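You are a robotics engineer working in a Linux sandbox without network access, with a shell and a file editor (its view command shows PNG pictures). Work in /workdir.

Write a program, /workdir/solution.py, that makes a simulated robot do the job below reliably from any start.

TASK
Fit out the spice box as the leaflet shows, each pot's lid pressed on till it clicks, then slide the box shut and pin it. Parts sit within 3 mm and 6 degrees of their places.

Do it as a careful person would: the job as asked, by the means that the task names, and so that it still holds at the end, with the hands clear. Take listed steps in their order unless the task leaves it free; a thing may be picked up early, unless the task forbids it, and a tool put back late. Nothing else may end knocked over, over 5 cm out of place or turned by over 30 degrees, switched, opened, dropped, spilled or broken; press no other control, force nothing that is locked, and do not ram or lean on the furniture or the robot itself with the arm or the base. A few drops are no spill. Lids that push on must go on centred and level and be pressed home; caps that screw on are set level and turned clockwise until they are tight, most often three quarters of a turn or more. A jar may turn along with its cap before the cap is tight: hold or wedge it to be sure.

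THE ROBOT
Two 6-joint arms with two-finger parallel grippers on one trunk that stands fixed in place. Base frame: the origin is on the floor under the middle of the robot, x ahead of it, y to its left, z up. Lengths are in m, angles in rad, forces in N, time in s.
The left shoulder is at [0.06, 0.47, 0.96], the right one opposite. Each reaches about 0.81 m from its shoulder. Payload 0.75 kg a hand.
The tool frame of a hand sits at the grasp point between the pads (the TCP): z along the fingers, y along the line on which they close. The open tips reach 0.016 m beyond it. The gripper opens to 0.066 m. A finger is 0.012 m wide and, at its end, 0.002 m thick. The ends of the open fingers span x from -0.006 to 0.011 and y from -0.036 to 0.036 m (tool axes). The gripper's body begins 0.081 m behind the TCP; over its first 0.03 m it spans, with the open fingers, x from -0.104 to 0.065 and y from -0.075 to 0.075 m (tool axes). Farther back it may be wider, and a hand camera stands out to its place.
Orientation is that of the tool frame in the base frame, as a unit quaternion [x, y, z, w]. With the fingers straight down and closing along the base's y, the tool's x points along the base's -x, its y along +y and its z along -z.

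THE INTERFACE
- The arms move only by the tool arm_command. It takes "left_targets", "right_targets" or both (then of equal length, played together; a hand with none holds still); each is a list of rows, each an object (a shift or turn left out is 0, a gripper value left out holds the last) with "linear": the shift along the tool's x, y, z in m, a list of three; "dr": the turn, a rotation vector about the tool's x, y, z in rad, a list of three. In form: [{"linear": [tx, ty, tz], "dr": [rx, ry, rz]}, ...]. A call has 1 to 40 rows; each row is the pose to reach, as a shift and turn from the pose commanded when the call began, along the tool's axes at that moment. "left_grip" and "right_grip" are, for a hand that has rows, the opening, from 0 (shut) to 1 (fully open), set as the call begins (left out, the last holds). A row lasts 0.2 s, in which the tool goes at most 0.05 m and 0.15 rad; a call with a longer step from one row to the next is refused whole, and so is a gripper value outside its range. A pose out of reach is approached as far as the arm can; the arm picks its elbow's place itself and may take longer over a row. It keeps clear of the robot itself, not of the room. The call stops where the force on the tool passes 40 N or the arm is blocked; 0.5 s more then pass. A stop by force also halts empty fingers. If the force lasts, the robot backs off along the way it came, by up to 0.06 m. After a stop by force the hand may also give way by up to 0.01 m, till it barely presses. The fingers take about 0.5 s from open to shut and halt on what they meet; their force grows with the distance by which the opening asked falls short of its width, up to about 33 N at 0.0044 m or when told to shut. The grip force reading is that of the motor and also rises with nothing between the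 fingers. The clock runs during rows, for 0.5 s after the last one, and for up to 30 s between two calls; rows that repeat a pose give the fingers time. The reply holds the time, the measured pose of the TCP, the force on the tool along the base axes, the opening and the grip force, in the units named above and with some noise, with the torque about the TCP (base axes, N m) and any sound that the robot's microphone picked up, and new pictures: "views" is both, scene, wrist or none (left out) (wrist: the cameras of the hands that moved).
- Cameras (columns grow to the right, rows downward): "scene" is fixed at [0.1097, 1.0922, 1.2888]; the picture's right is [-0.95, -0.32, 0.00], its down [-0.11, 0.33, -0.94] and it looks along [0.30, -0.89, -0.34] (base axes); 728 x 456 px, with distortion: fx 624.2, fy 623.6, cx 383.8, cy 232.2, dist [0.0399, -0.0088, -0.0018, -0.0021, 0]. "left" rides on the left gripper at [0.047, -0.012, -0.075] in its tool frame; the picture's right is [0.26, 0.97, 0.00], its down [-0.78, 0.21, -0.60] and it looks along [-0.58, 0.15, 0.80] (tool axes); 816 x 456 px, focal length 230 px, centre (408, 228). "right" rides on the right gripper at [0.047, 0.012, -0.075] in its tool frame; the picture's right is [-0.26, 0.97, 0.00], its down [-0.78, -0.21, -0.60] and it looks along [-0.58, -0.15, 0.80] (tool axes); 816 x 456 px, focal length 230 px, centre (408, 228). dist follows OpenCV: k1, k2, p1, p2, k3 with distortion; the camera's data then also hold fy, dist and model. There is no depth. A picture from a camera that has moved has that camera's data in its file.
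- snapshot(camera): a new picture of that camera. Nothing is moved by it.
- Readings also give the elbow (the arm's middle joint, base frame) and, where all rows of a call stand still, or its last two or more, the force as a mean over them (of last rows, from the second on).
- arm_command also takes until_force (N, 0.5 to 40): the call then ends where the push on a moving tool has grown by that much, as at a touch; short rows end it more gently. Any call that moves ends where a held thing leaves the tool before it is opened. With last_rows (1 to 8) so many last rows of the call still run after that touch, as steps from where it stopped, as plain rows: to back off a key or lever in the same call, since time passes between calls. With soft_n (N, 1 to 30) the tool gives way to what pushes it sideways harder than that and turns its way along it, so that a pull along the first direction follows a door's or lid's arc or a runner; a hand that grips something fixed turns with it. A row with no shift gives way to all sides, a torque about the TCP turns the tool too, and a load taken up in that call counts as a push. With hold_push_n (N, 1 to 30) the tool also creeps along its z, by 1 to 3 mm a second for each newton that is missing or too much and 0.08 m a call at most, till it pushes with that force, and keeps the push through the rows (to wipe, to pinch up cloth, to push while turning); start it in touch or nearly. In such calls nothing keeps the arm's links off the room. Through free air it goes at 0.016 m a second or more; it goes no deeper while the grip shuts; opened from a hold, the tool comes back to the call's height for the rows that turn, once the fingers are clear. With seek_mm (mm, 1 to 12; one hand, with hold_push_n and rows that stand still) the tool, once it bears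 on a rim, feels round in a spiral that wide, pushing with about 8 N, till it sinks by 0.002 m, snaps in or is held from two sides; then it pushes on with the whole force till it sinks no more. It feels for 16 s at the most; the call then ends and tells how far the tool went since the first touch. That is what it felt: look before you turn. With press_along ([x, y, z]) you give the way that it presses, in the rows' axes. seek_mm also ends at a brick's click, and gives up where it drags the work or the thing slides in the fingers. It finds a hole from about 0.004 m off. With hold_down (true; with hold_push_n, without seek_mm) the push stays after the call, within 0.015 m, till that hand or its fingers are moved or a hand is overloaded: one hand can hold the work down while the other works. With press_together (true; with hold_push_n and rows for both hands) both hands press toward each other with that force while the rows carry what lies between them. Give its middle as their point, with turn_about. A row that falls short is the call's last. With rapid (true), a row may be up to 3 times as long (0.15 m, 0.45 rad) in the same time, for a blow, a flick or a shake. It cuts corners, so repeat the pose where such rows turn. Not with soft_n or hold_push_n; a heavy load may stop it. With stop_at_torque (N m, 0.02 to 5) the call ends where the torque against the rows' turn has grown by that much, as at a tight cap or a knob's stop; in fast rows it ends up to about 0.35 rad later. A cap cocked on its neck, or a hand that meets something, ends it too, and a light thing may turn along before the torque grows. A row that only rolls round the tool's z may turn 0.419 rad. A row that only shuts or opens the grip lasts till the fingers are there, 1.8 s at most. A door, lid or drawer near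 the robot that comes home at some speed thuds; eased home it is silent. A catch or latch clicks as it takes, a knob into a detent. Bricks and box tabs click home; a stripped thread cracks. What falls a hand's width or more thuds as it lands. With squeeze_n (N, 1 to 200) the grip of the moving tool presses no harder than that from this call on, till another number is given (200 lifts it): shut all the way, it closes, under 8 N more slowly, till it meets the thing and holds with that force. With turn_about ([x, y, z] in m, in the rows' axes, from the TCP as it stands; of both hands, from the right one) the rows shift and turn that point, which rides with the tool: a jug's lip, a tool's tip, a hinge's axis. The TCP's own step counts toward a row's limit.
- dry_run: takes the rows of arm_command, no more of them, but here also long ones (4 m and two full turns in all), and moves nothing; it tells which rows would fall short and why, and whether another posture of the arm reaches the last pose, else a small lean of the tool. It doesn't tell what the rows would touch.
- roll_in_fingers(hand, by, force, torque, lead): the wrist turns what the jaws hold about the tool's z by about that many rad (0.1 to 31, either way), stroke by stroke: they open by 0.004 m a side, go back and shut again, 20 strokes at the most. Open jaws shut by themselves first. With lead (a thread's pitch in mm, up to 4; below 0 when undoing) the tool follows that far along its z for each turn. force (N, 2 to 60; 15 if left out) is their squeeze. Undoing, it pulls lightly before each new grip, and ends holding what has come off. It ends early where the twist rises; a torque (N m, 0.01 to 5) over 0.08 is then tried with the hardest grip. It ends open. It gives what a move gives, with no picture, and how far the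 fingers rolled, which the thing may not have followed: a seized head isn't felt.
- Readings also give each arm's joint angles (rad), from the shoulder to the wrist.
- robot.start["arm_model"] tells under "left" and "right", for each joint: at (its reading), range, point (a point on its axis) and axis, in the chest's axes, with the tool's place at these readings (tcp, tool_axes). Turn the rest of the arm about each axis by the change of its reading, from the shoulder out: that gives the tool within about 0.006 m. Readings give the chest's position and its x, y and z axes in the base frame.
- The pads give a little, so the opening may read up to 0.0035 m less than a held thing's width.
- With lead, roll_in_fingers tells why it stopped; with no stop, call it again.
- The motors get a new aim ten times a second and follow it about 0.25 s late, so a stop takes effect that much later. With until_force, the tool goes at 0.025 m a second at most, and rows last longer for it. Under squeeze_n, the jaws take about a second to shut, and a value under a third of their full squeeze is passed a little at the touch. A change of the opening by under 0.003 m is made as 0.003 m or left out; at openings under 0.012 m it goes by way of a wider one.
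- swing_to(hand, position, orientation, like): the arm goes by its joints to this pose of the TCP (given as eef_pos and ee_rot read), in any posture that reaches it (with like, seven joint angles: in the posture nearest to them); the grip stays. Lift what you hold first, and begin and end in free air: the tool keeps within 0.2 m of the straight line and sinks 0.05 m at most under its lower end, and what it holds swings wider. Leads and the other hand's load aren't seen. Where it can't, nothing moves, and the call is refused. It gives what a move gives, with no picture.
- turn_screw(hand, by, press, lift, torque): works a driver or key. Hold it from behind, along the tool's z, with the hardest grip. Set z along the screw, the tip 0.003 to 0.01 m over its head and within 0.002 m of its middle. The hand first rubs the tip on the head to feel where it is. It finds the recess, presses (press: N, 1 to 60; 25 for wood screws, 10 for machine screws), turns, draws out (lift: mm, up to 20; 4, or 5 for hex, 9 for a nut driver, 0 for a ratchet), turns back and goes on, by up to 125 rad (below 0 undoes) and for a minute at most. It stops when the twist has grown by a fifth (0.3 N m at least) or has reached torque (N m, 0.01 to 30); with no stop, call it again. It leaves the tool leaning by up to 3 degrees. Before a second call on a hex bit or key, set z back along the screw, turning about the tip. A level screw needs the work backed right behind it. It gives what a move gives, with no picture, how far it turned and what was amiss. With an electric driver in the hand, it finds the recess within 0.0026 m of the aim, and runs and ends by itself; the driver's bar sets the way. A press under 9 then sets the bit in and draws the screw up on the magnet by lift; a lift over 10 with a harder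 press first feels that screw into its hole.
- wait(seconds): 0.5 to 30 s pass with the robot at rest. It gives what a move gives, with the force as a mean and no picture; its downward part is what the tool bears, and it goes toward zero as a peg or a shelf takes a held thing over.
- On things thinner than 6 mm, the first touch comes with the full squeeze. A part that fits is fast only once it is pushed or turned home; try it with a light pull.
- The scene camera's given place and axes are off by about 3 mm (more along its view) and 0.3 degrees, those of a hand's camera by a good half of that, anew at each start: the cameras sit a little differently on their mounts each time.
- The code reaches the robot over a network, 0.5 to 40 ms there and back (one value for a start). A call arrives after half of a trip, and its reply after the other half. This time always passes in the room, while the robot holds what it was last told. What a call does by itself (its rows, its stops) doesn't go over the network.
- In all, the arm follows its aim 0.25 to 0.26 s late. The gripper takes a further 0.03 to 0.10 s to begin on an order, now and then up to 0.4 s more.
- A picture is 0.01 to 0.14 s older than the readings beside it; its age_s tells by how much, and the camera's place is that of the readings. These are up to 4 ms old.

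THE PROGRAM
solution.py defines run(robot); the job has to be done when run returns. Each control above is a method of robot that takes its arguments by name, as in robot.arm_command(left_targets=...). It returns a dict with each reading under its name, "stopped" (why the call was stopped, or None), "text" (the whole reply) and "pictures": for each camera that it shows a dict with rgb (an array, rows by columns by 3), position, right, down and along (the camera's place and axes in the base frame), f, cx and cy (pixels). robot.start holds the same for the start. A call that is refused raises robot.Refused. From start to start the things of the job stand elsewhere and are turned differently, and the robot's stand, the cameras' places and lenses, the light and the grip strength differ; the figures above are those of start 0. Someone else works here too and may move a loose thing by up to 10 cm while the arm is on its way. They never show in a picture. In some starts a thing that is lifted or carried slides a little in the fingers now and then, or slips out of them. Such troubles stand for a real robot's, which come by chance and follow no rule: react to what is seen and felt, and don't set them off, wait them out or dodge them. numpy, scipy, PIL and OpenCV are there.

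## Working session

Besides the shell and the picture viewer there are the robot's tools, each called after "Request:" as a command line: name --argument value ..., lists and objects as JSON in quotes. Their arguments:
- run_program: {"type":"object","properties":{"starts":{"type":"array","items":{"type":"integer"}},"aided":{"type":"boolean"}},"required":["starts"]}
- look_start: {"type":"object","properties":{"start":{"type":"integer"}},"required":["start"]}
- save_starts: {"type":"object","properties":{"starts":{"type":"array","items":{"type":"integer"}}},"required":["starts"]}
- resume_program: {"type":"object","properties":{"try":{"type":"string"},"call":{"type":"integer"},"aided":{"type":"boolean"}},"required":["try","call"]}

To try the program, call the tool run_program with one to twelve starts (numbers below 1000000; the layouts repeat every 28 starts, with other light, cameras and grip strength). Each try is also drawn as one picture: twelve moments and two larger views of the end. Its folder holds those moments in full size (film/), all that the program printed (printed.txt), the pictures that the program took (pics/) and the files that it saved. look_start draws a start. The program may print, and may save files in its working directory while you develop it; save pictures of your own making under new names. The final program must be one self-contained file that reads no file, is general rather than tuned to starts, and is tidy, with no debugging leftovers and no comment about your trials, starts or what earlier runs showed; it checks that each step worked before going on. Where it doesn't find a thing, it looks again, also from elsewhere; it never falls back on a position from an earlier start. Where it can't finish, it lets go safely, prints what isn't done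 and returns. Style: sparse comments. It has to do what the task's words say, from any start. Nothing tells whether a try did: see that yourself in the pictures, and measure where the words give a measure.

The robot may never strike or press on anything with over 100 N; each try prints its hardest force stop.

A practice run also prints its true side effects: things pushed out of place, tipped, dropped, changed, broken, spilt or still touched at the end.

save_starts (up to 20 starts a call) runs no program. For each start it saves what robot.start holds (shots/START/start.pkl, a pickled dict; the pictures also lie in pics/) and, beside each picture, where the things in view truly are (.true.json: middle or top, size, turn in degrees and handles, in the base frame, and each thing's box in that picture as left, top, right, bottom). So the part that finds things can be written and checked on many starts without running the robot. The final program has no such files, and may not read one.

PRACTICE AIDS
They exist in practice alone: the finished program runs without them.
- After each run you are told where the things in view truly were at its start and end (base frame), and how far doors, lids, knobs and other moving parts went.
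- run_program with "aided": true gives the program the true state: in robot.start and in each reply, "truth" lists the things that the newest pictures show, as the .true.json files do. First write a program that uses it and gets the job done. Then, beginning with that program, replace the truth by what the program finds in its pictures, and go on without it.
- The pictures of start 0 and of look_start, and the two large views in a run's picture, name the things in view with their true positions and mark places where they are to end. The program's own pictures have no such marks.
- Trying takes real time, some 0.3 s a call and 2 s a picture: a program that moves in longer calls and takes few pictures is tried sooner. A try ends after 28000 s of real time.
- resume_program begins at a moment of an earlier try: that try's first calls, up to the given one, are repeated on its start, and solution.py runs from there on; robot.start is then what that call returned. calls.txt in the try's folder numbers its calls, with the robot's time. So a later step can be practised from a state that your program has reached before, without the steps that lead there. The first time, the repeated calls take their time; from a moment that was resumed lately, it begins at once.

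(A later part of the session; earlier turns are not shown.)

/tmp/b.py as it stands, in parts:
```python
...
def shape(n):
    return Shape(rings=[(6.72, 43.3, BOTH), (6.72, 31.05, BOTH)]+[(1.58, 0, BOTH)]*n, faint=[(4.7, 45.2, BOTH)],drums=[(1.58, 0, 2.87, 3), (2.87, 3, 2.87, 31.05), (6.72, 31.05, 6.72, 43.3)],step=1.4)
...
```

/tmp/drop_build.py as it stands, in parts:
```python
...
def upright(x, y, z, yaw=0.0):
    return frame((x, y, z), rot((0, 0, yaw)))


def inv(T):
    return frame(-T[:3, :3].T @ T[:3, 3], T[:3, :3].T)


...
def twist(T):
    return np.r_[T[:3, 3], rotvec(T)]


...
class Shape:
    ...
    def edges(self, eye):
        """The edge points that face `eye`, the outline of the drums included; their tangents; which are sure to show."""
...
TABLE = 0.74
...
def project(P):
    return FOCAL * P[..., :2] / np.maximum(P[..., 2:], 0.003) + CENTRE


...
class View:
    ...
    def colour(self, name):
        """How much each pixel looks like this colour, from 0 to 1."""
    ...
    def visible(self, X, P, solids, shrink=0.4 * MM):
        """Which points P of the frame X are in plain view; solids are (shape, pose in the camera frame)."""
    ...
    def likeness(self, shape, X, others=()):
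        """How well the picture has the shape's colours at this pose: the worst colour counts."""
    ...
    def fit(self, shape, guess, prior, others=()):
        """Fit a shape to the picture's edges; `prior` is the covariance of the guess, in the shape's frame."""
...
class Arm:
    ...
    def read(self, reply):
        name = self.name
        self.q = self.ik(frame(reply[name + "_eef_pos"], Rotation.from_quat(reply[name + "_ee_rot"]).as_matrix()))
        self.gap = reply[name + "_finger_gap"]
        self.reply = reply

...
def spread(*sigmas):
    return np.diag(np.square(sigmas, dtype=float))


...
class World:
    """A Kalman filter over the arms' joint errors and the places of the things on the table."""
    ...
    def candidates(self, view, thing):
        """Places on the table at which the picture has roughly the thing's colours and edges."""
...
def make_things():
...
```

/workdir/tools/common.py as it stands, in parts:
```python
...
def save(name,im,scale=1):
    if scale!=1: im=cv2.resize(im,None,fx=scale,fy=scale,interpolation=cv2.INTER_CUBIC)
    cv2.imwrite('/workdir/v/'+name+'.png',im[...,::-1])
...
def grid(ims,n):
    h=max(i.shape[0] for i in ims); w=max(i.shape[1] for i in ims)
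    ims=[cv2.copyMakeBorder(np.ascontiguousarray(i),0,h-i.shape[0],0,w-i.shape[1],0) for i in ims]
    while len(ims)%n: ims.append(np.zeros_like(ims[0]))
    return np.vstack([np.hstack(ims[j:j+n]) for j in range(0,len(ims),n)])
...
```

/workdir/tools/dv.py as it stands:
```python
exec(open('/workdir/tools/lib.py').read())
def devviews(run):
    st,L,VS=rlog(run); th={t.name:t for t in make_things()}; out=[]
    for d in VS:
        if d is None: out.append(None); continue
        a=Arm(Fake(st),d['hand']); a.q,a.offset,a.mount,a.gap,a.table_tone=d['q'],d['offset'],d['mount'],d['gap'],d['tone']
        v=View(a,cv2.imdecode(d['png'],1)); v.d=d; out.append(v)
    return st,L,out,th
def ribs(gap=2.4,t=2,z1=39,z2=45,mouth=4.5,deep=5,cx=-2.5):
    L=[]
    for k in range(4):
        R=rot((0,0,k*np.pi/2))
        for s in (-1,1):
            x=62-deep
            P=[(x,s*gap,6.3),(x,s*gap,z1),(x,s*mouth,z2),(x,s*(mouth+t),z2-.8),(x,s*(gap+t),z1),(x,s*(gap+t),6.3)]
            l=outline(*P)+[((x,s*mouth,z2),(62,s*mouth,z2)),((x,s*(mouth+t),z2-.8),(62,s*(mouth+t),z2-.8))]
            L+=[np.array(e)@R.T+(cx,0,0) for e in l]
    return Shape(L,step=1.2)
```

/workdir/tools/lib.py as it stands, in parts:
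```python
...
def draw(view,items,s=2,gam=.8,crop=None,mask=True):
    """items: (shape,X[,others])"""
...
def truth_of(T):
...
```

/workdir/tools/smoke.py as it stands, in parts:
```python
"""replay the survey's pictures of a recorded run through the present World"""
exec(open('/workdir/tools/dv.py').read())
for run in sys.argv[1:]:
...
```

Request:
run_program --starts '[0,1,2,3,4,5,6,7,9,10]' --aided true

```text
start 0: the program ran to its end; ended at 1353 s after 745 calls; force stops 0; side effects: none; picture: runs/027_start0/film.png
truly, at the start (base frame, m): spice box middle [0.467, -0.235, 0.774], turned 3.0 degrees; slotted divider middle [0.585, -0.35, 0.765], turned -90.0 degrees; slotted divider middle [0.625, -0.35, 0.765], turned -90.0 degrees; red spice pot middle [0.462, -0.081, 0.756], turned 21.0 degrees; yellow spice pot middle [0.508, 0.197, 0.756], turned -118.0 degrees; green spice pot middle [0.701, 0.268, 0.756], turned 33.0 degrees; blue spice pot middle [0.574, -0.082, 0.756], turned -138.0 degrees; sliding lid middle [0.459, -0.459, 0.749], turned -163.0 degrees; locking pin middle [0.647, -0.118, 0.747], turned 153.0 degrees; red pot lid middle [0.393, 0.209, 0.751], turned -176.0 degrees; yellow pot lid middle [0.555, 0.111, 0.751], turned 56.0 degrees; green pot lid middle [0.437, 0.112, 0.751], turned 103.0 degrees; blue pot lid middle [0.456, 0.022, 0.751], turned -163.0 degrees
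truly, at the end (base frame, m): spice box middle [0.45, -0.343, 0.774], turned 90.0 degrees; slotted divider middle [0.45, -0.345, 0.765], turned -180.0 degrees; blue spice pot middle [0.482, -0.313, 0.762], turned 87.0 degrees; locking pin middle [0.653, -0.27, 0.755], turned 101.0 degrees
GAVE UP pin it no hand can look at that place
troubles: ['simulated slip of the yellow pot lid', 'simulated slip of the sliding lid', 'simulated slip of the pin', 'no hand can look at that place', 'no hand can look at that place', 'no hand can look at that place', 'no hand can look at that place', 'no hand can look at that place', 'no hand can look at that place', 'no hand can look at that place']

start 1: the program ran to its end; ended at 2162 s after 1010 calls; force stops 0; side effects: none; picture: runs/027_start1/film.png
truly, at the start (base frame, m): spice box middle [0.523, -0.093, 0.774], turned -85.0 degrees; slotted divider middle [0.585, -0.35, 0.765], turned -90.0 degrees; slotted divider middle [0.625, -0.35, 0.765], turned -90.0 degrees; red spice pot middle [0.427, 0.037, 0.756], turned -171.0 degrees; yellow spice pot middle [0.581, 0.284, 0.756], turned -166.0 degrees; green spice pot middle [0.486, 0.159, 0.756], turned 117.0 degrees; blue spice pot middle [0.397, -0.052, 0.756], turned -159.0 degrees; sliding lid middle [0.45, -0.335, 0.749], turned 168.0 degrees; locking pin middle [0.535, -0.498, 0.747], turned 152.0 degrees; red pot lid middle [0.451, 0.295, 0.751], turned 88.0 degrees; yellow pot lid middle [0.569, 0.049, 0.751], turned -138.0 degrees; green pot lid middle [0.673, 0.142, 0.751], turned -99.0 degrees; blue pot lid middle [0.592, 0.154, 0.751], turned -175.0 degrees
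truly, at the end (base frame, m): spice box middle [0.493, -0.162, 0.774], turned -121.0 degrees; sliding lid middle [0.491, -0.164, 0.806], turned -121.0 degrees; locking pin middle [0.458, -0.219, 0.807], turned -107.0 degrees; yellow pot lid middle [0.506, -0.204, 0.783], turned 162.0 degrees; blue pot lid middle [0.45, -0.171, 0.783], turned 92.0 degrees
troubles: ['the yellow pot could not be taken', 'the yellow pot could not be taken', 'the yellow pot could not be taken', 'simulated slip of the yellow pot lid', 'simulated slip of the sliding lid', 'simulated slip of the pin']

start 2: the program ran to its end; ended at 1340 s after 735 calls; force stops 0; side effects: none; picture: runs/027_start2/film.png
truly, at the start (base frame, m): spice box middle [0.458, -0.243, 0.774], turned -88.0 degrees; slotted divider middle [0.585, -0.3, 0.765], turned -90.0 degrees; slotted divider middle [0.625, -0.3, 0.765], turned -90.0 degrees; red spice pot middle [0.447, -0.059, 0.756], turned 107.0 degrees; yellow spice pot middle [0.481, 0.109, 0.756], turned -74.0 degrees; green spice pot middle [0.537, 0.002, 0.756], turned 176.0 degrees; blue spice pot middle [0.4, 0.053, 0.756], turned 136.0 degrees; sliding lid middle [0.481, -0.443, 0.749], turned 84.0 degrees; locking pin middle [0.619, -0.178, 0.747], turned 140.0 degrees; red pot lid middle [0.57, 0.222, 0.751], turned 155.0 degrees; yellow pot lid middle [0.429, 0.264, 0.751], turned -41.0 degrees; green pot lid middle [0.699, 0.259, 0.751], turned -56.0 degrees; blue pot lid middle [0.553, 0.309, 0.751], turned 88.0 degrees
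truly, at the end (base frame, m): spice box middle [0.428, -0.313, 0.774], turned 92.0 degrees; sliding lid middle [0.428, -0.311, 0.806], turned 92.0 degrees; blue pot lid middle [0.459, -0.282, 0.783], turned 107.0 degrees
troubles: ['simulated slip of the sliding lid', 'simulated slip of the blue pot lid', 'simulated slip of the pin']

start 3: the program ran to its end; ended at 1305 s after 700 calls; force stops 0; side effects: none; picture: runs/027_start3/film.png
truly, at the start (base frame, m): spice box middle [0.415, -0.101, 0.774], turned 56.0 degrees; slotted divider middle [0.535, -0.3, 0.765], turned -90.0 degrees; slotted divider middle [0.575, -0.3, 0.765], turned -90.0 degrees; red spice pot middle [0.577, -0.025, 0.756], turned -128.0 degrees; yellow spice pot middle [0.395, 0.281, 0.756], turned -143.0 degrees; green spice pot middle [0.35, 0.071, 0.756], turned 94.0 degrees; blue spice pot middle [0.587, -0.116, 0.756], turned -3.0 degrees; sliding lid middle [0.394, -0.378, 0.749], turned -11.0 degrees; locking pin middle [0.622, -0.185, 0.747], turned 84.0 degrees; red pot lid middle [0.466, 0.057, 0.751], turned 98.0 degrees; yellow pot lid middle [0.605, 0.08, 0.751], turned 120.0 degrees; green pot lid middle [0.363, 0.367, 0.751], turned -49.0 degrees; blue pot lid middle [0.467, 0.161, 0.751], turned 99.0 degrees
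truly, at the end (base frame, m): spice box middle [0.397, -0.185, 0.774], turned 105.0 degrees; slotted divider middle [0.398, -0.187, 0.765], turned -165.0 degrees; sliding lid middle [0.396, -0.182, 0.806], turned 105.0 degrees; locking pin middle [0.379, -0.121, 0.807], turned 88.0 degrees; blue pot lid middle [0.419, -0.148, 0.783], turned 117.0 degrees
troubles: ['simulated slip of the red pot lid', 'simulated slip of the sliding lid', 'simulated slip of the pin']

start 4: the program ran to its end; ended at 1755 s after 602 calls; force stops 0; side effects: none; picture: runs/027_start4/film.png
truly, at the start (base frame, m): spice box middle [0.408, -0.114, 0.774], turned -89.0 degrees; slotted divider middle [0.535, -0.35, 0.765], turned -90.0 degrees; slotted divider middle [0.575, -0.35, 0.765], turned -90.0 degrees; red spice pot middle [0.397, -0.313, 0.756], turned 172.0 degrees; yellow spice pot middle [0.528, 0.05, 0.756], turned -149.0 degrees; green spice pot middle [0.563, -0.038, 0.756], turned 162.0 degrees; blue spice pot middle [0.367, 0.041, 0.756], turned 110.0 degrees; sliding lid middle [0.429, -0.47, 0.749], turned 97.0 degrees; locking pin middle [0.506, -0.251, 0.747], turned 107.0 degrees; red pot lid middle [0.39, 0.305, 0.751], turned -164.0 degrees; yellow pot lid middle [0.555, 0.222, 0.751], turned 4.0 degrees; green pot lid middle [0.471, 0.184, 0.751], turned -59.0 degrees; blue pot lid middle [0.365, 0.165, 0.751], turned -162.0 degrees
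truly, at the end (base frame, m): spice box middle [0.377, -0.25, 0.774], turned 90.0 degrees; slotted divider middle [0.378, -0.252, 0.765], turned 90.0 degrees; slotted divider middle [0.378, -0.252, 0.765], turned 0.0 degrees; red spice pot middle [0.342, -0.286, 0.762], turned -67.0 degrees; yellow spice pot middle [0.344, -0.218, 0.762], turned -91.0 degrees; blue spice pot middle [0.41, -0.289, 0.796], turned -4.0 degrees; sliding lid middle [0.429, -0.47, 0.749], turned 97.0 degrees; locking pin middle [0.506, -0.251, 0.747], turned 107.0 degrees; red pot lid middle [0.39, 0.305, 0.751], turned -164.0 degrees; yellow pot lid middle [0.555, 0.222, 0.751], turned 4.0 degrees; green pot lid middle [0.471, 0.184, 0.751], turned -59.0 degrees; blue pot lid middle [0.365, 0.165, 0.751], turned -162.0 degrees
GAVE UP set in the blue pot the blue pot is nowhere to be seen
troubles: ['simulated slip of the blue pot', 'the blue pot is nowhere to be seen', 'the blue pot is nowhere to be seen', 'the blue pot is nowhere to be seen', 'the blue pot is nowhere to be seen', 'the blue pot is nowhere to be seen', 'the blue pot is nowhere to be seen', 'the blue pot is nowhere to be seen']

start 5: the program ran to its end; ended at 1216 s after 678 calls; force stops 0; side effects: none; picture: runs/027_start5/film.png
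truly, at the start (base frame, m): spice box middle [0.532, -0.164, 0.774], turned 162.0 degrees; slotted divider middle [0.535, -0.35, 0.765], turned -90.0 degrees; slotted divider middle [0.575, -0.35, 0.765], turned -90.0 degrees; red spice pot middle [0.35, 0.205, 0.756], turned -107.0 degrees; yellow spice pot middle [0.429, 0.079, 0.756], turned 12.0 degrees; green spice pot middle [0.565, 0.178, 0.756], turned 101.0 degrees; blue spice pot middle [0.356, -0.001, 0.756], turned 108.0 degrees; sliding lid middle [0.4, -0.44, 0.749], turned 97.0 degrees; locking pin middle [0.502, -0.554, 0.747], turned 83.0 degrees; red pot lid middle [0.439, 0.292, 0.751], turned -153.0 degrees; yellow pot lid middle [0.559, 0.017, 0.751], turned 114.0 degrees; green pot lid middle [0.369, -0.115, 0.751], turned 114.0 degrees; blue pot lid middle [0.48, 0.16, 0.751], turned 8.0 degrees
truly, at the end (base frame, m): spice box middle [0.458, -0.213, 0.774], turned -134.0 degrees; slotted divider middle [0.46, -0.212, 0.765], turned 136.0 degrees; sliding lid middle [0.457, -0.216, 0.806], turned -134.0 degrees; locking pin middle [0.412, -0.261, 0.807], turned -130.0 degrees; red pot lid middle [0.506, -0.211, 0.783], turned 121.0 degrees; blue pot lid middle [0.415, -0.213, 0.783], turned 72.0 degrees
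troubles: ['simulated slip of the red pot lid', 'simulated slip of the sliding lid', 'simulated slip of the pin']

start 6: the program ran to its end; ended at 1384 s after 759 calls; force stops 0; side effects: none; picture: runs/027_start6/film.png
truly, at the start (base frame, m): spice box middle [0.482, -0.167, 0.774], turned 52.0 degrees; slotted divider middle [0.585, -0.35, 0.765], turned -90.0 degrees; slotted divider middle [0.625, -0.35, 0.765], turned -90.0 degrees; red spice pot middle [0.54, -0.005, 0.756], turned -87.0 degrees; yellow spice pot middle [0.447, 0.114, 0.756], turned -81.0 degrees; green spice pot middle [0.418, 0.328, 0.756], turned -109.0 degrees; blue spice pot middle [0.458, 0.23, 0.756], turned 151.0 degrees; sliding lid middle [0.451, -0.38, 0.749], turned 94.0 degrees; locking pin middle [0.634, -0.52, 0.747], turned -117.0 degrees; red pot lid middle [0.506, 0.324, 0.751], turned -15.0 degrees; yellow pot lid middle [0.612, 0.1, 0.751], turned 173.0 degrees; green pot lid middle [0.634, -0.041, 0.751], turned 132.0 degrees; blue pot lid middle [0.647, 0.223, 0.751], turned -29.0 degrees
truly, at the end (base frame, m): spice box middle [0.449, -0.277, 0.774], turned 106.0 degrees; sliding lid middle [0.448, -0.274, 0.806], turned 106.0 degrees; blue pot lid middle [0.47, -0.239, 0.783], turned -59.0 degrees
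troubles: ['simulated slip of the lower divider']

start 7: the program ran to its end; ended at 1435 s after 764 calls; force stops 0; side effects: none; picture: runs/027_start7/film.png
truly, at the start (base frame, m): spice box middle [0.399, -0.178, 0.774], turned 178.0 degrees; slotted divider middle [0.535, -0.35, 0.765], turned -90.0 degrees; slotted divider middle [0.575, -0.35, 0.765], turned -90.0 degrees; red spice pot middle [0.493, -0.027, 0.756], turned -109.0 degrees; yellow spice pot middle [0.397, 0.246, 0.756], turned 19.0 degrees; green spice pot middle [0.585, 0.016, 0.756], turned -133.0 degrees; blue spice pot middle [0.339, -0.027, 0.756], turned 149.0 degrees; sliding lid middle [0.431, -0.481, 0.749], turned 87.0 degrees; locking pin middle [0.522, -0.163, 0.747], turned -4.0 degrees; red pot lid middle [0.593, 0.157, 0.751], turned -105.0 degrees; yellow pot lid middle [0.58, -0.088, 0.751], turned -108.0 degrees; green pot lid middle [0.387, 0.062, 0.751], turned -64.0 degrees; blue pot lid middle [0.529, 0.252, 0.751], turned -64.0 degrees
truly, at the end (base frame, m): spice box middle [0.38, -0.274, 0.774], turned 92.0 degrees; sliding lid middle [0.38, -0.271, 0.806], turned 92.0 degrees; locking pin middle [0.378, -0.207, 0.807], turned 80.0 degrees; blue pot lid middle [0.41, -0.243, 0.783], turned -106.0 degrees
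troubles: ['the blue pot is nowhere to be seen', 'the blue pot is nowhere to be seen', 'simulated slip of the green pot lid', 'simulated slip of the sliding lid', 'simulated slip of the pin']

start 9: the program ran to its end; ended at 1265 s after 710 calls; force stops 0; side effects: none; picture: runs/027_start9/film.png
truly, at the start (base frame, m): spice box middle [0.457, -0.225, 0.774], turned 103.0 degrees; slotted divider middle [0.585, -0.35, 0.765], turned -90.0 degrees; slotted divider middle [0.625, -0.35, 0.765], turned -90.0 degrees; red spice pot middle [0.46, 0.032, 0.756], turned 39.0 degrees; yellow spice pot middle [0.73, 0.17, 0.756], turned 107.0 degrees; green spice pot middle [0.573, 0.027, 0.756], turned -109.0 degrees; blue spice pot middle [0.431, -0.058, 0.756], turned -113.0 degrees; sliding lid middle [0.464, -0.468, 0.749], turned -68.0 degrees; locking pin middle [0.633, -0.248, 0.747], turned -52.0 degrees; red pot lid middle [0.485, 0.287, 0.751], turned -152.0 degrees; yellow pot lid middle [0.631, -0.089, 0.751], turned 38.0 degrees; green pot lid middle [0.564, 0.108, 0.751], turned -13.0 degrees; blue pot lid middle [0.432, 0.198, 0.751], turned -96.0 degrees
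truly, at the end (base frame, m): spice box middle [0.43, -0.273, 0.774], turned 92.0 degrees; sliding lid middle [0.43, -0.27, 0.806], turned 91.0 degrees; locking pin middle [0.429, -0.206, 0.807], turned 163.0 degrees; blue pot lid middle [0.461, -0.242, 0.783], turned -45.0 degrees
troubles: ['simulated slip of the yellow pot', 'the right arm was stopped: stopped in row 14 (right hand): the held thing left the tool; the commanded pose is now the measured one']

start 10: the program ran to its end; ended at 1330 s after 729 calls; force stops 0; side effects: none; picture: runs/027_start10/film.png
truly, at the start (base frame, m): spice box middle [0.434, -0.096, 0.774], turned -112.0 degrees; slotted divider middle [0.535, -0.3, 0.765], turned -90.0 degrees; slotted divider middle [0.575, -0.3, 0.765], turned -90.0 degrees; red spice pot middle [0.58, -0.09, 0.756], turned -97.0 degrees; yellow spice pot middle [0.61, 0.104, 0.756], turned 177.0 degrees; green spice pot middle [0.611, 0.334, 0.756], turned 35.0 degrees; blue spice pot middle [0.393, 0.065, 0.756], turned 29.0 degrees; sliding lid middle [0.421, -0.318, 0.749], turned 104.0 degrees; locking pin middle [0.512, -0.498, 0.747], turned 36.0 degrees; red pot lid middle [0.352, 0.213, 0.751], turned -18.0 degrees; yellow pot lid middle [0.479, 0.103, 0.751], turned 47.0 degrees; green pot lid middle [0.362, 0.373, 0.751], turned 91.0 degrees; blue pot lid middle [0.576, 0.241, 0.751], turned 45.0 degrees; leaflet middle [0.765, -0.162, 0.873], turned -93.0 degrees
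truly, at the end (base frame, m): spice box middle [0.398, -0.258, 0.774], turned 106.0 degrees; sliding lid middle [0.397, -0.256, 0.806], turned 106.0 degrees; locking pin middle [0.379, -0.194, 0.807], turned 88.0 degrees; blue pot lid middle [0.422, -0.221, 0.783], turned -17.0 degrees
troubles: ['simulated slip of the sliding lid', 'simulated slip of the blue pot lid', 'simulated slip of the pin']
```

```bash
cd /workdir; grep -h "DROPPED" runs/027_*/notes.txt | sed -E 's/ +/ /g' | cut -c1-150; for r in 0 4; do echo "-- $r"; grep -A14 DROPPED runs/027_start$r/notes.txt | tail -15 | sed -E 's/ +/ /g' | cut -c1-150; done; echo; grep -B12 -m1 -A16 "TROUBLE" runs/027_start7/notes.txt | sed -E 's/ +/ /g' | cut -c1-150; python3 - <<'EOF'
import cv2,glob,numpy as np
ims=[]
for r in (0,2,6,4):
    f=sorted(glob.glob('/workdir/runs/027_start%d/film/*'%r)); print(f[-3:]); ims.append(cv2.imread(f[-1]))
print(ims[0].shape)
cv2.imwrite('/workdir/v/a.png',np.vstack([np.hstack(ims[:2]),np.hstack(ims[2:])]))
EOF
```

```text
[412 v117] DROPPED yellow pot lid [ 460.2 -16.1 773.8 0.9 8.3 -795. ] box [321.9 -12. 33.8] gap 0.0
[609 v172] DROPPED sliding lid [ 467.6 -520. 758.8 -2.2 3.9 -1564.8] box [-180.6 -18.9 18.8] gap 0.0
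[709 v192] DROPPED pin [ 632.8 -268.8 799.7 -239.2 1588.4 143.1] box [ 72.3 -184.3 59.7] gap 0.0
[599 v178] DROPPED yellow pot lid [393.5 -52.8 750.7 2.5 -2. 784.2] box [ -52.5 -142.7 10.7] gap 0.0
[790 v226] DROPPED sliding lid [ 447.3 -334.6 777.4 -9.6 0.2 2925.2] box [171.1 38.3 37.4] gap 0.0
[861 v244] DROPPED pin [ 452.6 -445.5 785.7 -537.7 1242.3 697.4] box [270.3 93. 45.7] gap 0.0
[64 v28] DROPPED sliding lid [ 383. -462.6 764.4 -0.6 0.6 346.5] box [360.9 86.2 24.4] gap 0.0
[554 v156] DROPPED blue pot lid [ 427.1 -8.4 762.6 4.4 7.3 -826.7] box [232.5 -86. 22.6] gap 0.0
[687 v188] DROPPED pin [ 490.7 -478.9 824.6 657.8 1341.7 -740.4] box [-236.6 -26.8 84.6] gap 0.0
[67 v28] DROPPED sliding lid [ 390.5 -512.2 761.8 2.9 10.2 948.6] box [266.9 -74.9 21.8] gap 0.0
[532 v147] DROPPED blue pot lid [ 545.6 290.1 757.1 12. -3.9 -1291.8] box [ 600.7 -119.3 17.1] gap 0.0
[662 v180] DROPPED pin [ 598.1 -226.9 776.3 -457.5 1545.4 463.6] box [ 83.7 -171.8 36.3] gap 0.0
[314 v97] DROPPED red pot lid [ 371.5 -133.7 815.5 -6.1 5.8 1442.6] box [55.7 6.4 75.5] gap 0.0
[549 v166] DROPPED sliding lid [ 387.9 -378.7 768.1 -4.2 10.7 -196.6] box [-184.9 53.4 28.1] gap 0.0
[625 v184] DROPPED pin [ 590.2 -186.9 777.2 122. 1599.8 -128.1] box [ -52.5 -191.1 37.2] gap 0.0
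[302 v91] DROPPED blue pot [ 350.1 -101. 825.2 7.9 3.5 1719.8] box [-59.4 -31.6 85.2] gap 0.0
[334 v99] DROPPED red pot lid [ 368.6 41.7 761.6 6.9 -5.4 -506.4] box [-119.3 -242.7 21.6] gap 0.0
[558 v158] DROPPED sliding lid [ 401.3 -441.2 760.5 -1.7 -0.6 1687. ] box [200.5 119.1 20.5] gap 0.0
[627 v176] DROPPED pin [ 437.1 -519.7 769.7 806.9 1417.8 -809.1] box [232.3 201.5 29.7] gap 0.0
[103 v36] DROPPED lower divider [ 593.2 -355.6 818.3 2.8 4.8 1571.1] box [-113. -108.7 78.3] gap 0.0
[486 v149] DROPPED green pot lid [ 415.1 -311.5 826.4 3.9 0. 1569.7] box [-38.3 -32.6 86.4] gap 0.0
[620 v184] DROPPED sliding lid [ 431.8 -485.5 808.8 -4.7 8.4 1493.2] box [-212.4 -48.2 68.8] gap 0.0
[693 v203] DROPPED pin [ 525.3 -144.5 797.8 1262.1 1150.5 -1286.9] box [ 131.2 -145.1 57.8] gap 0.0
[219 v68] DROPPED yellow pot [ 662.7 90.9 776.5 8.7 32.3 -328. ] box [ 367.4 -230.9 36.5] gap 0.0
-- 0
[709 v192] DROPPED pin [ 632.8 -268.8 799.7 -239.2 1588.4 143.1] box [ 72.3 -184.3 59.7] gap 0.0
[709 v192] TROUBLE simulated slip of the pin
[712 v193] fetch pin None
[712 v193] relocate pin present inf ('right', np.float64(1.11), 0.45, array([ 468. , -520. , -1570.8]), 'total 1.71')
[714 v194] track rack q 0.65 seen 0.24 like 0.00 False
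[714 v194] track pin q 0.38 seen 0.80 like 0.44 False
[714 v194] take pin False None
[719 v196] fetch pin None
[719 v196] relocate pin present inf ('right', np.float64(1.15), 0.45, array([ 468. , -520. , -1570.8]), 'total 1.71')
[721 v197] track rack q 0.70 seen 0.14 like 0.00 False
[721 v197] track pin q 0.58 seen 0.74 like 0.55 [ 1. 8.3 1.2 211.7 5.7 -0. ]
[721 v197] take pin True [ 0. 8.3 0.8 206.6 -0. -0. ]
[722 v197] fetch pin None
[722 v197] relocate pin present inf ('right', np.float64(1.1), 0.45, array([ 468. , -520. , -1570.8]), 'total 1.71')
[724 v198] track rack q 0.76 seen 0.21 like 0.00 False
-- 4
[302 v91] DROPPED blue pot [ 350.1 -101. 825.2 7.9 3.5 1719.8] box [-59.4 -31.6 85.2] gap 0.0
[302 v91] TROUBLE simulated slip of the blue pot
[313 v95] guess blue pot [28. 28. 27. 27.]
[313 v95] trace q 0.54 seen 0.34 like 0.77 [ 349.9 -101.5 773.3 -597.5 -1063. -1902.1]
[313 v95] trace q 0.21 seen 0.86 like 0.52 [ 349.9 -101.5 773.3 -597.5 -1063. -1902.1]
[313 v95] trace q 0.27 seen 0.82 like 0.02 [ 349.9 -101.5 773.3 -597.5 -1063. -1902.1]
[313 v95] trace q 0.69 seen 0.90 like 0.70 [ 349.9 -101.5 773.3 -597.5 -1063. -1902.1]
[331 v103] track green pot lid q 0.67 seen 1.00 like 0.95 [-1.2 7.8 0. 10.6 3.1 -0.1]
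[335 v105] TROUBLE the blue pot is nowhere to be seen
[345 v109] guess blue pot [25. 25. 24. 24.]
[345 v109] trace q 0.46 seen 0.72 like 0.53 [ 391.4 -118.2 768.2 49.5 283.2 1301.5]
[345 v109] trace q 0.32 seen 0.87 like 0.09 [ 391.4 -118.2 768.2 49.5 283.2 1301.5]
[345 v109] trace q 0.36 seen 0.57 like 0.41 [ 391.4 -118.2 768.2 49.5 283.2 1301.5]
[345 v109] trace q 0.28 seen 0.36 like 0.01 [ 391.4 -118.2 768.2 49.5 283.2 1301.5]
[367 v119] track pin q 0.76 seen 0.30 like 0.60 [ 3.6 1.4 0.6 14.6 2.5 -0.2]

[0 v-1] plan {'green pot lid': 28, 'sliding lid': 7, 'pin': 7}
[0 v-1] ===== find the parts
[0 v-1] CHECK 00
[23 v10] track green pot lid q 0.74 seen 0.72 like 0.98 [ -2.6 -12. 5.9 52.9 -8.1 -0.3]
[46 v23] orient box 8 [88.1 67. 75.3 68.7]
[46 v23] orient rack 7 [83.7 67.9]
[46 v23] track green pot lid q 0.74 seen 0.73 like 0.98 [ -2.8 -11.6 6. 54.9 -6.8 -0.2]
[51 v25] ===== fit the lower divider
[51 v25] CHECK 01
[73 v35] TROUBLE the blue pot is nowhere to be seen
[77 v37] track pin q 0.76 seen 0.49 like 0.67 [ 1.7 -3.8 0.7 -22.3 -1. -0. ]
[79 v38] track pin q 0.66 seen 1.00 like 0.68 [ 3.7 6.7 -1.5 -3.5 11.9 -0. ]
[95 v45] TROUBLE the blue pot is nowhere to be seen
[100 v47] relocate box present inf ('right', np.float64(0.05), 0.0, array([ 386. , -272. , 1570.8]), 'total 0.67')
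[102 v48] track yellow pot lid q 0.83 seen 0.46 like 0.93 [ 3.2 3.8 -2.5 -11.4 4.9 -0. ]
[102 v48] take box True [-0.1 0.1 0. 0. 0. -1.3]
[108 v49] take box True [-0.1 0.2 0. 0. 0. -1.1]
[109 v49] err [-0.5 -0.5 0. -1. -2.4 3.4]
[110 v49] gap 8.6 [-0.2 0.3 2.2 1.8 -5.3 3.4]
[112 v50] feel box q 0.72 0.72 seen 0.28 gap 8.6 [ -0.5 0.1 -1.6 10.3 -12.1 -1.5]
[114 v51] feel box q 0.79 0.79 seen 0.28 gap 8.6 [-0.8 0.1 -1.5 11. -7.7 -2.1]
[120 v51] fetch lower divider (np.float64(0.39), 0.32)
[122 v52] take lower divider True [-0.1 -0.1 0. 0. 0. -0.5]
[126 v53] track upper divider q 0.91 seen 0.29 like 0.18 False
[126 v53] take lower divider True [-0.1 -0.1 0. 0. 0. -0.8]
[131 v53] err [-0.3 0. -0. -1.9 -1.5 -2. ]
['/workdir/runs/027_start0/film/09_978s.png', '/workdir/runs/027_start0/film/10_1211s.png', '/workdir/runs/027_start0/film/11_1353s.png']
['/workdir/runs/027_start2/film/09_958s.png', '/workdir/runs/027_start2/film/10_1184s.png', '/workdir/runs/027_start2/film/11_1340s.png']
['/workdir/runs/027_start6/film/09_1029s.png', '/workdir/runs/027_start6/film/10_1202s.png', '/workdir/runs/027_start6/film/11_1384s.png']
['/workdir/runs/027_start4/film/09_1198s.png', '/workdir/runs/027_start4/film/10_1435s.png', '/workdir/runs/027_start4/film/11_1755s.png']
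(400, 640, 3)
```

View /workdir/v/a.png

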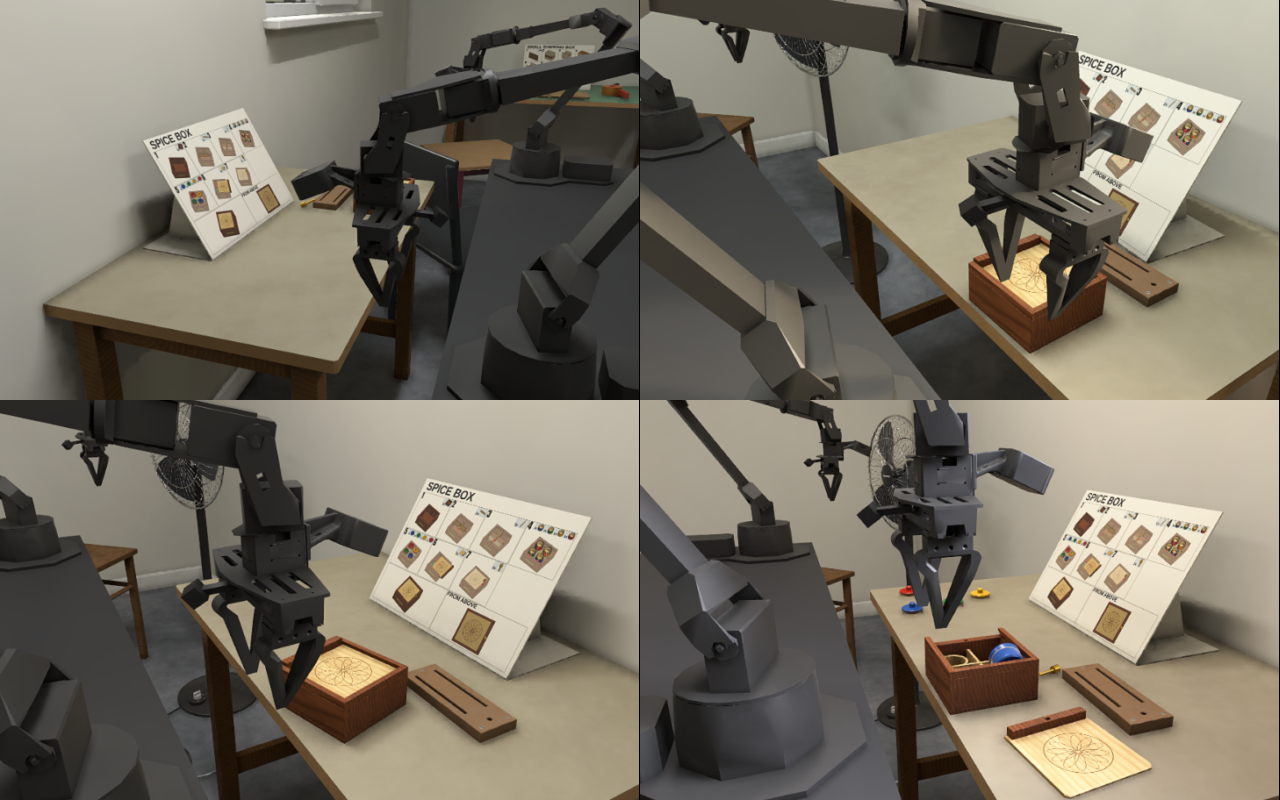

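```bash
cd /workdir; export OMP_NUM_THREADS=1 OPENBLAS_NUM_THREADS=1; cat > /tmp/t6.py <<'EOF'
exec(open('/workdir/tools/dv.py').read())
for r in (2,6):
    st,L,V,th=devviews('027_start%d'%r); T=truth_of(V[-1].d['truth']); print(r,{k:T[k]['centre'] for k in ('pin','box','sliding lid') if k in T})
st,L,V,th=devviews('027_start7'); pot=th['blue pot']; T=upright(.339,-.027,TABLE); ims=[]
for k,v in enumerate(V[:47]):
    X=inv(v.camera)@T; oth=[(th[n].shape,Y) for n,Y in v.d['X'].items() if n!='blue pot']
    P,_,s=pot.shape.edges(inv(X)[:3,3]); sh=v.visible(X,P[s],oth).mean()
    if sh>.5 and np.linalg.norm(X[:3,3])<.5:
        m=v.fit(pot.shape,X,spread(.008,.008,.008,.05,.05,0),oth); u=project(m.X[:3,3])
        print(k,v.d['hand'],'d %.2f'%np.linalg.norm(X[:3,3]),'q %.2f seen %.2f like %.2f'%(m.quality,m.seen,v.likeness(pot.shape,m.X,oth)),'blue pot' in v.d['seen'],twist(inv(X)@m.X)[:3]*1000,[n for n in v.d['X'] if n!='blue pot' and np.linalg.norm((v.d['X'][n]-X)[:3,3])<.05])
        ims.append(draw(v,[(pot.shape,m.X)]+oth,3,.8,crop=(u,330,330),mask=False)); cv2.putText(ims[-1],'v%d'%k,(5,20),0,.7,(255,255,255),2)
save('a',grid(ims[:15],5))
EOF
python3 /tmp/t6.py; grep -B14 -m1 -A22 "TROUBLE" runs/027_start1/notes.txt | sed -E 's/ +/ /g' | cut -c1-150
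```

```text
2 {'pin': [0.426, -0.247, 0.807], 'box': [0.428, -0.313, 0.774], 'sliding lid': [0.428, -0.311, 0.806]}
6 {'pin': [0.43, -0.213, 0.807], 'box': [0.449, -0.277, 0.774], 'sliding lid': [0.448, -0.274, 0.806]}
0 right d 0.31 q 0.90 seen 1.00 like 0.21 False [-4.08  1.87  3.37] []
1 right d 0.31 q 0.87 seen 1.00 like 0.21 False [-2.62  4.87  0.99] []
10 right d 0.42 q 0.88 seen 0.57 like 0.74 False [-4.27  4.43 -1.29] []
11 right d 0.42 q 0.89 seen 0.60 like 0.63 False [-4.14  4.12 -0.58] []
12 left d 0.33 q 0.90 seen 1.00 like 0.76 False [-1.9   1.42  1.71] []
13 left d 0.33 q 0.91 seen 1.00 like 0.77 False [-1.79  1.55  1.34] []
28 right d 0.24 q 0.85 seen 1.00 like 0.39 False [ 4.25 -1.93  0.96] []
[232 v77] track blue pot q 0.67 seen 0.32 like 0.00 False
[232 v77] take yellow pot False None
[236 v78] fetch yellow pot (np.float64(0.97), 0.15)
[239 v79] track yellow pot q 0.62 seen 0.88 like 0.36 False
[239 v79] track blue pot q 0.62 seen 0.31 like 0.00 False
[239 v79] take yellow pot False None
[245 v81] fetch yellow pot (np.float64(0.96), 0.15)
[248 v82] track yellow pot q 0.65 seen 0.86 like 0.38 False
[248 v82] track blue pot q 0.66 seen 0.31 like 0.00 False
[248 v82] take yellow pot False None
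[254 v84] fetch yellow pot (np.float64(0.96), 0.15)
[257 v85] track yellow pot q 0.65 seen 0.86 like 0.34 False
[257 v85] track blue pot q 0.63 seen 0.33 like 0.00 False
[257 v85] take yellow pot False None
[261 v86] TROUBLE the yellow pot could not be taken
[261 v86] fetch yellow pot (np.float64(0.96), 0.15)
[264 v87] track yellow pot q 0.63 seen 0.87 like 0.38 False
[264 v87] track blue pot q 0.62 seen 0.31 like 0.00 False
[264 v87] take yellow pot False None
[268 v88] fetch yellow pot (np.float64(0.96), 0.15)
[271 v89] track yellow pot q 0.66 seen 0.88 like 0.34 False
[271 v89] track blue pot q 0.63 seen 0.31 like 0.00 False
[271 v89] take yellow pot False None
[274 v90] fetch yellow pot (np.float64(0.98), 0.15)
[276 v91] track yellow pot q 0.64 seen 0.88 like 0.34 False
[276 v91] track blue pot q 0.64 seen 0.31 like 0.00 False
[276 v91] take yellow pot False None
[280 v92] fetch yellow pot (np.float64(0.96), 0.15)
[283 v93] track yellow pot q 0.65 seen 0.88 like 0.32 False
[283 v93] track blue pot q 0.66 seen 0.32 like 0.00 False
[283 v93] take yellow pot False None
[286 v94] fetch yellow pot (np.float64(0.98), 0.15)
[288 v95] track yellow pot q 0.63 seen 0.87 like 0.39 False
[288 v95] track blue pot q 0.61 seen 0.33 like 0.00 False
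[288 v95] take yellow pot False None
[291 v96] fetch yellow pot (np.float64(0.98), 0.15)
[293 v97] track yellow pot q 0.64 seen 0.86 like 0.37 False
```

View /workdir/v/a.png

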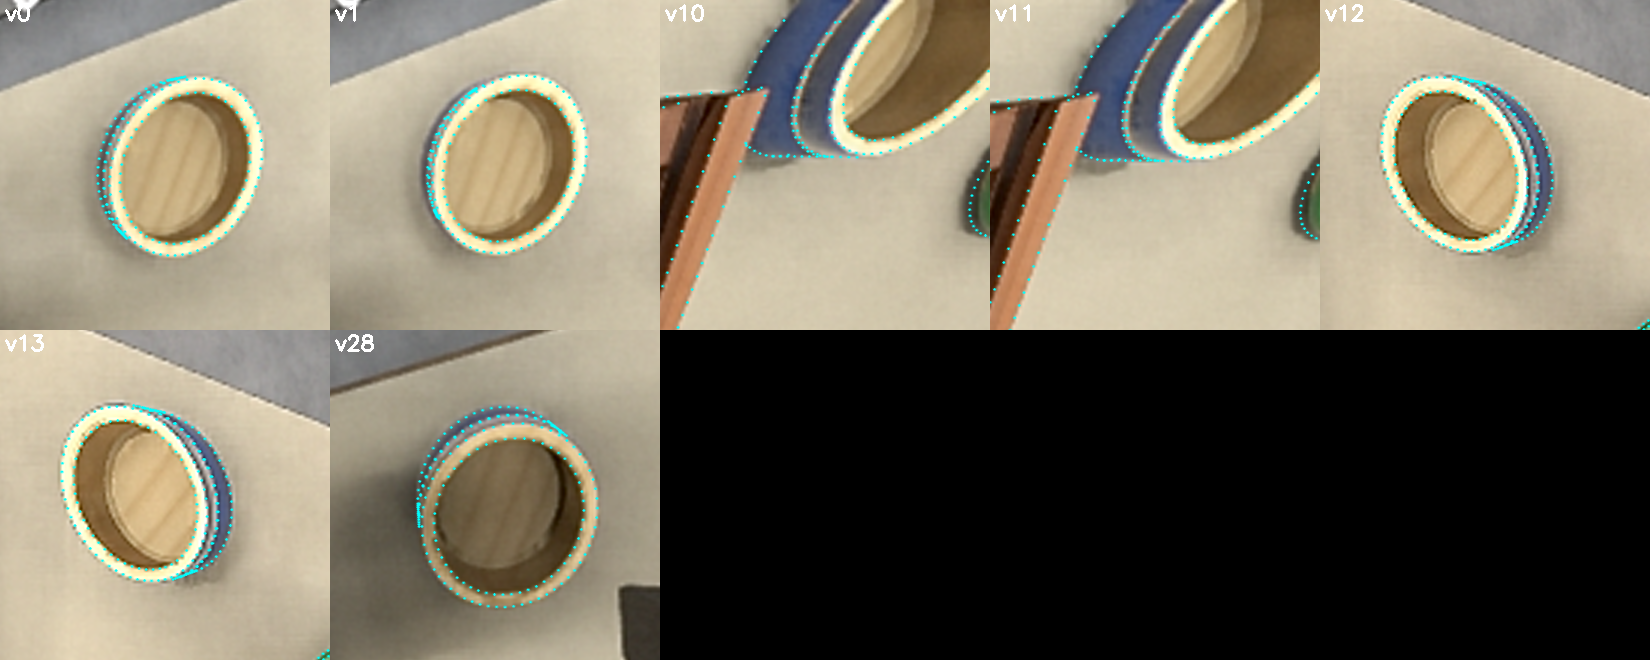

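```bash
cd /workdir; export OMP_NUM_THREADS=1 OPENBLAS_NUM_THREADS=1; cat > /tmp/t6.py <<'EOF'
exec(open('/workdir/tools/dv.py').read())
st,L,V,th=devviews('027_start7'); ims=[]
for k in (12,0,28):
    v=V[k]; w=World([v.arm],make_things()); pot=[t for t in w.things if t.name=='blue pot'][0]
    print(k,[np.round(T[:2,3]*1000) for T in w.candidates(v,pot)])
    ims+=[v.rgb,np.uint8(np.dstack([v.colour('blue')]*3)*255)]
st,L,V,th=devviews('027_start1')
v=V[79]; ims+=[draw(v,[(th[n].shape,X) for n,X in v.d['X'].items()],1,1,mask=False),np.uint8(np.dstack([v.colour('yellow'),v.colour('rim'),v.colour('blue')])*255)]
save('a',grid(ims,2))
EOF
python3 /tmp/t6.py
```

```text
12 []
0 [array([515., 262.])]
28 []
```

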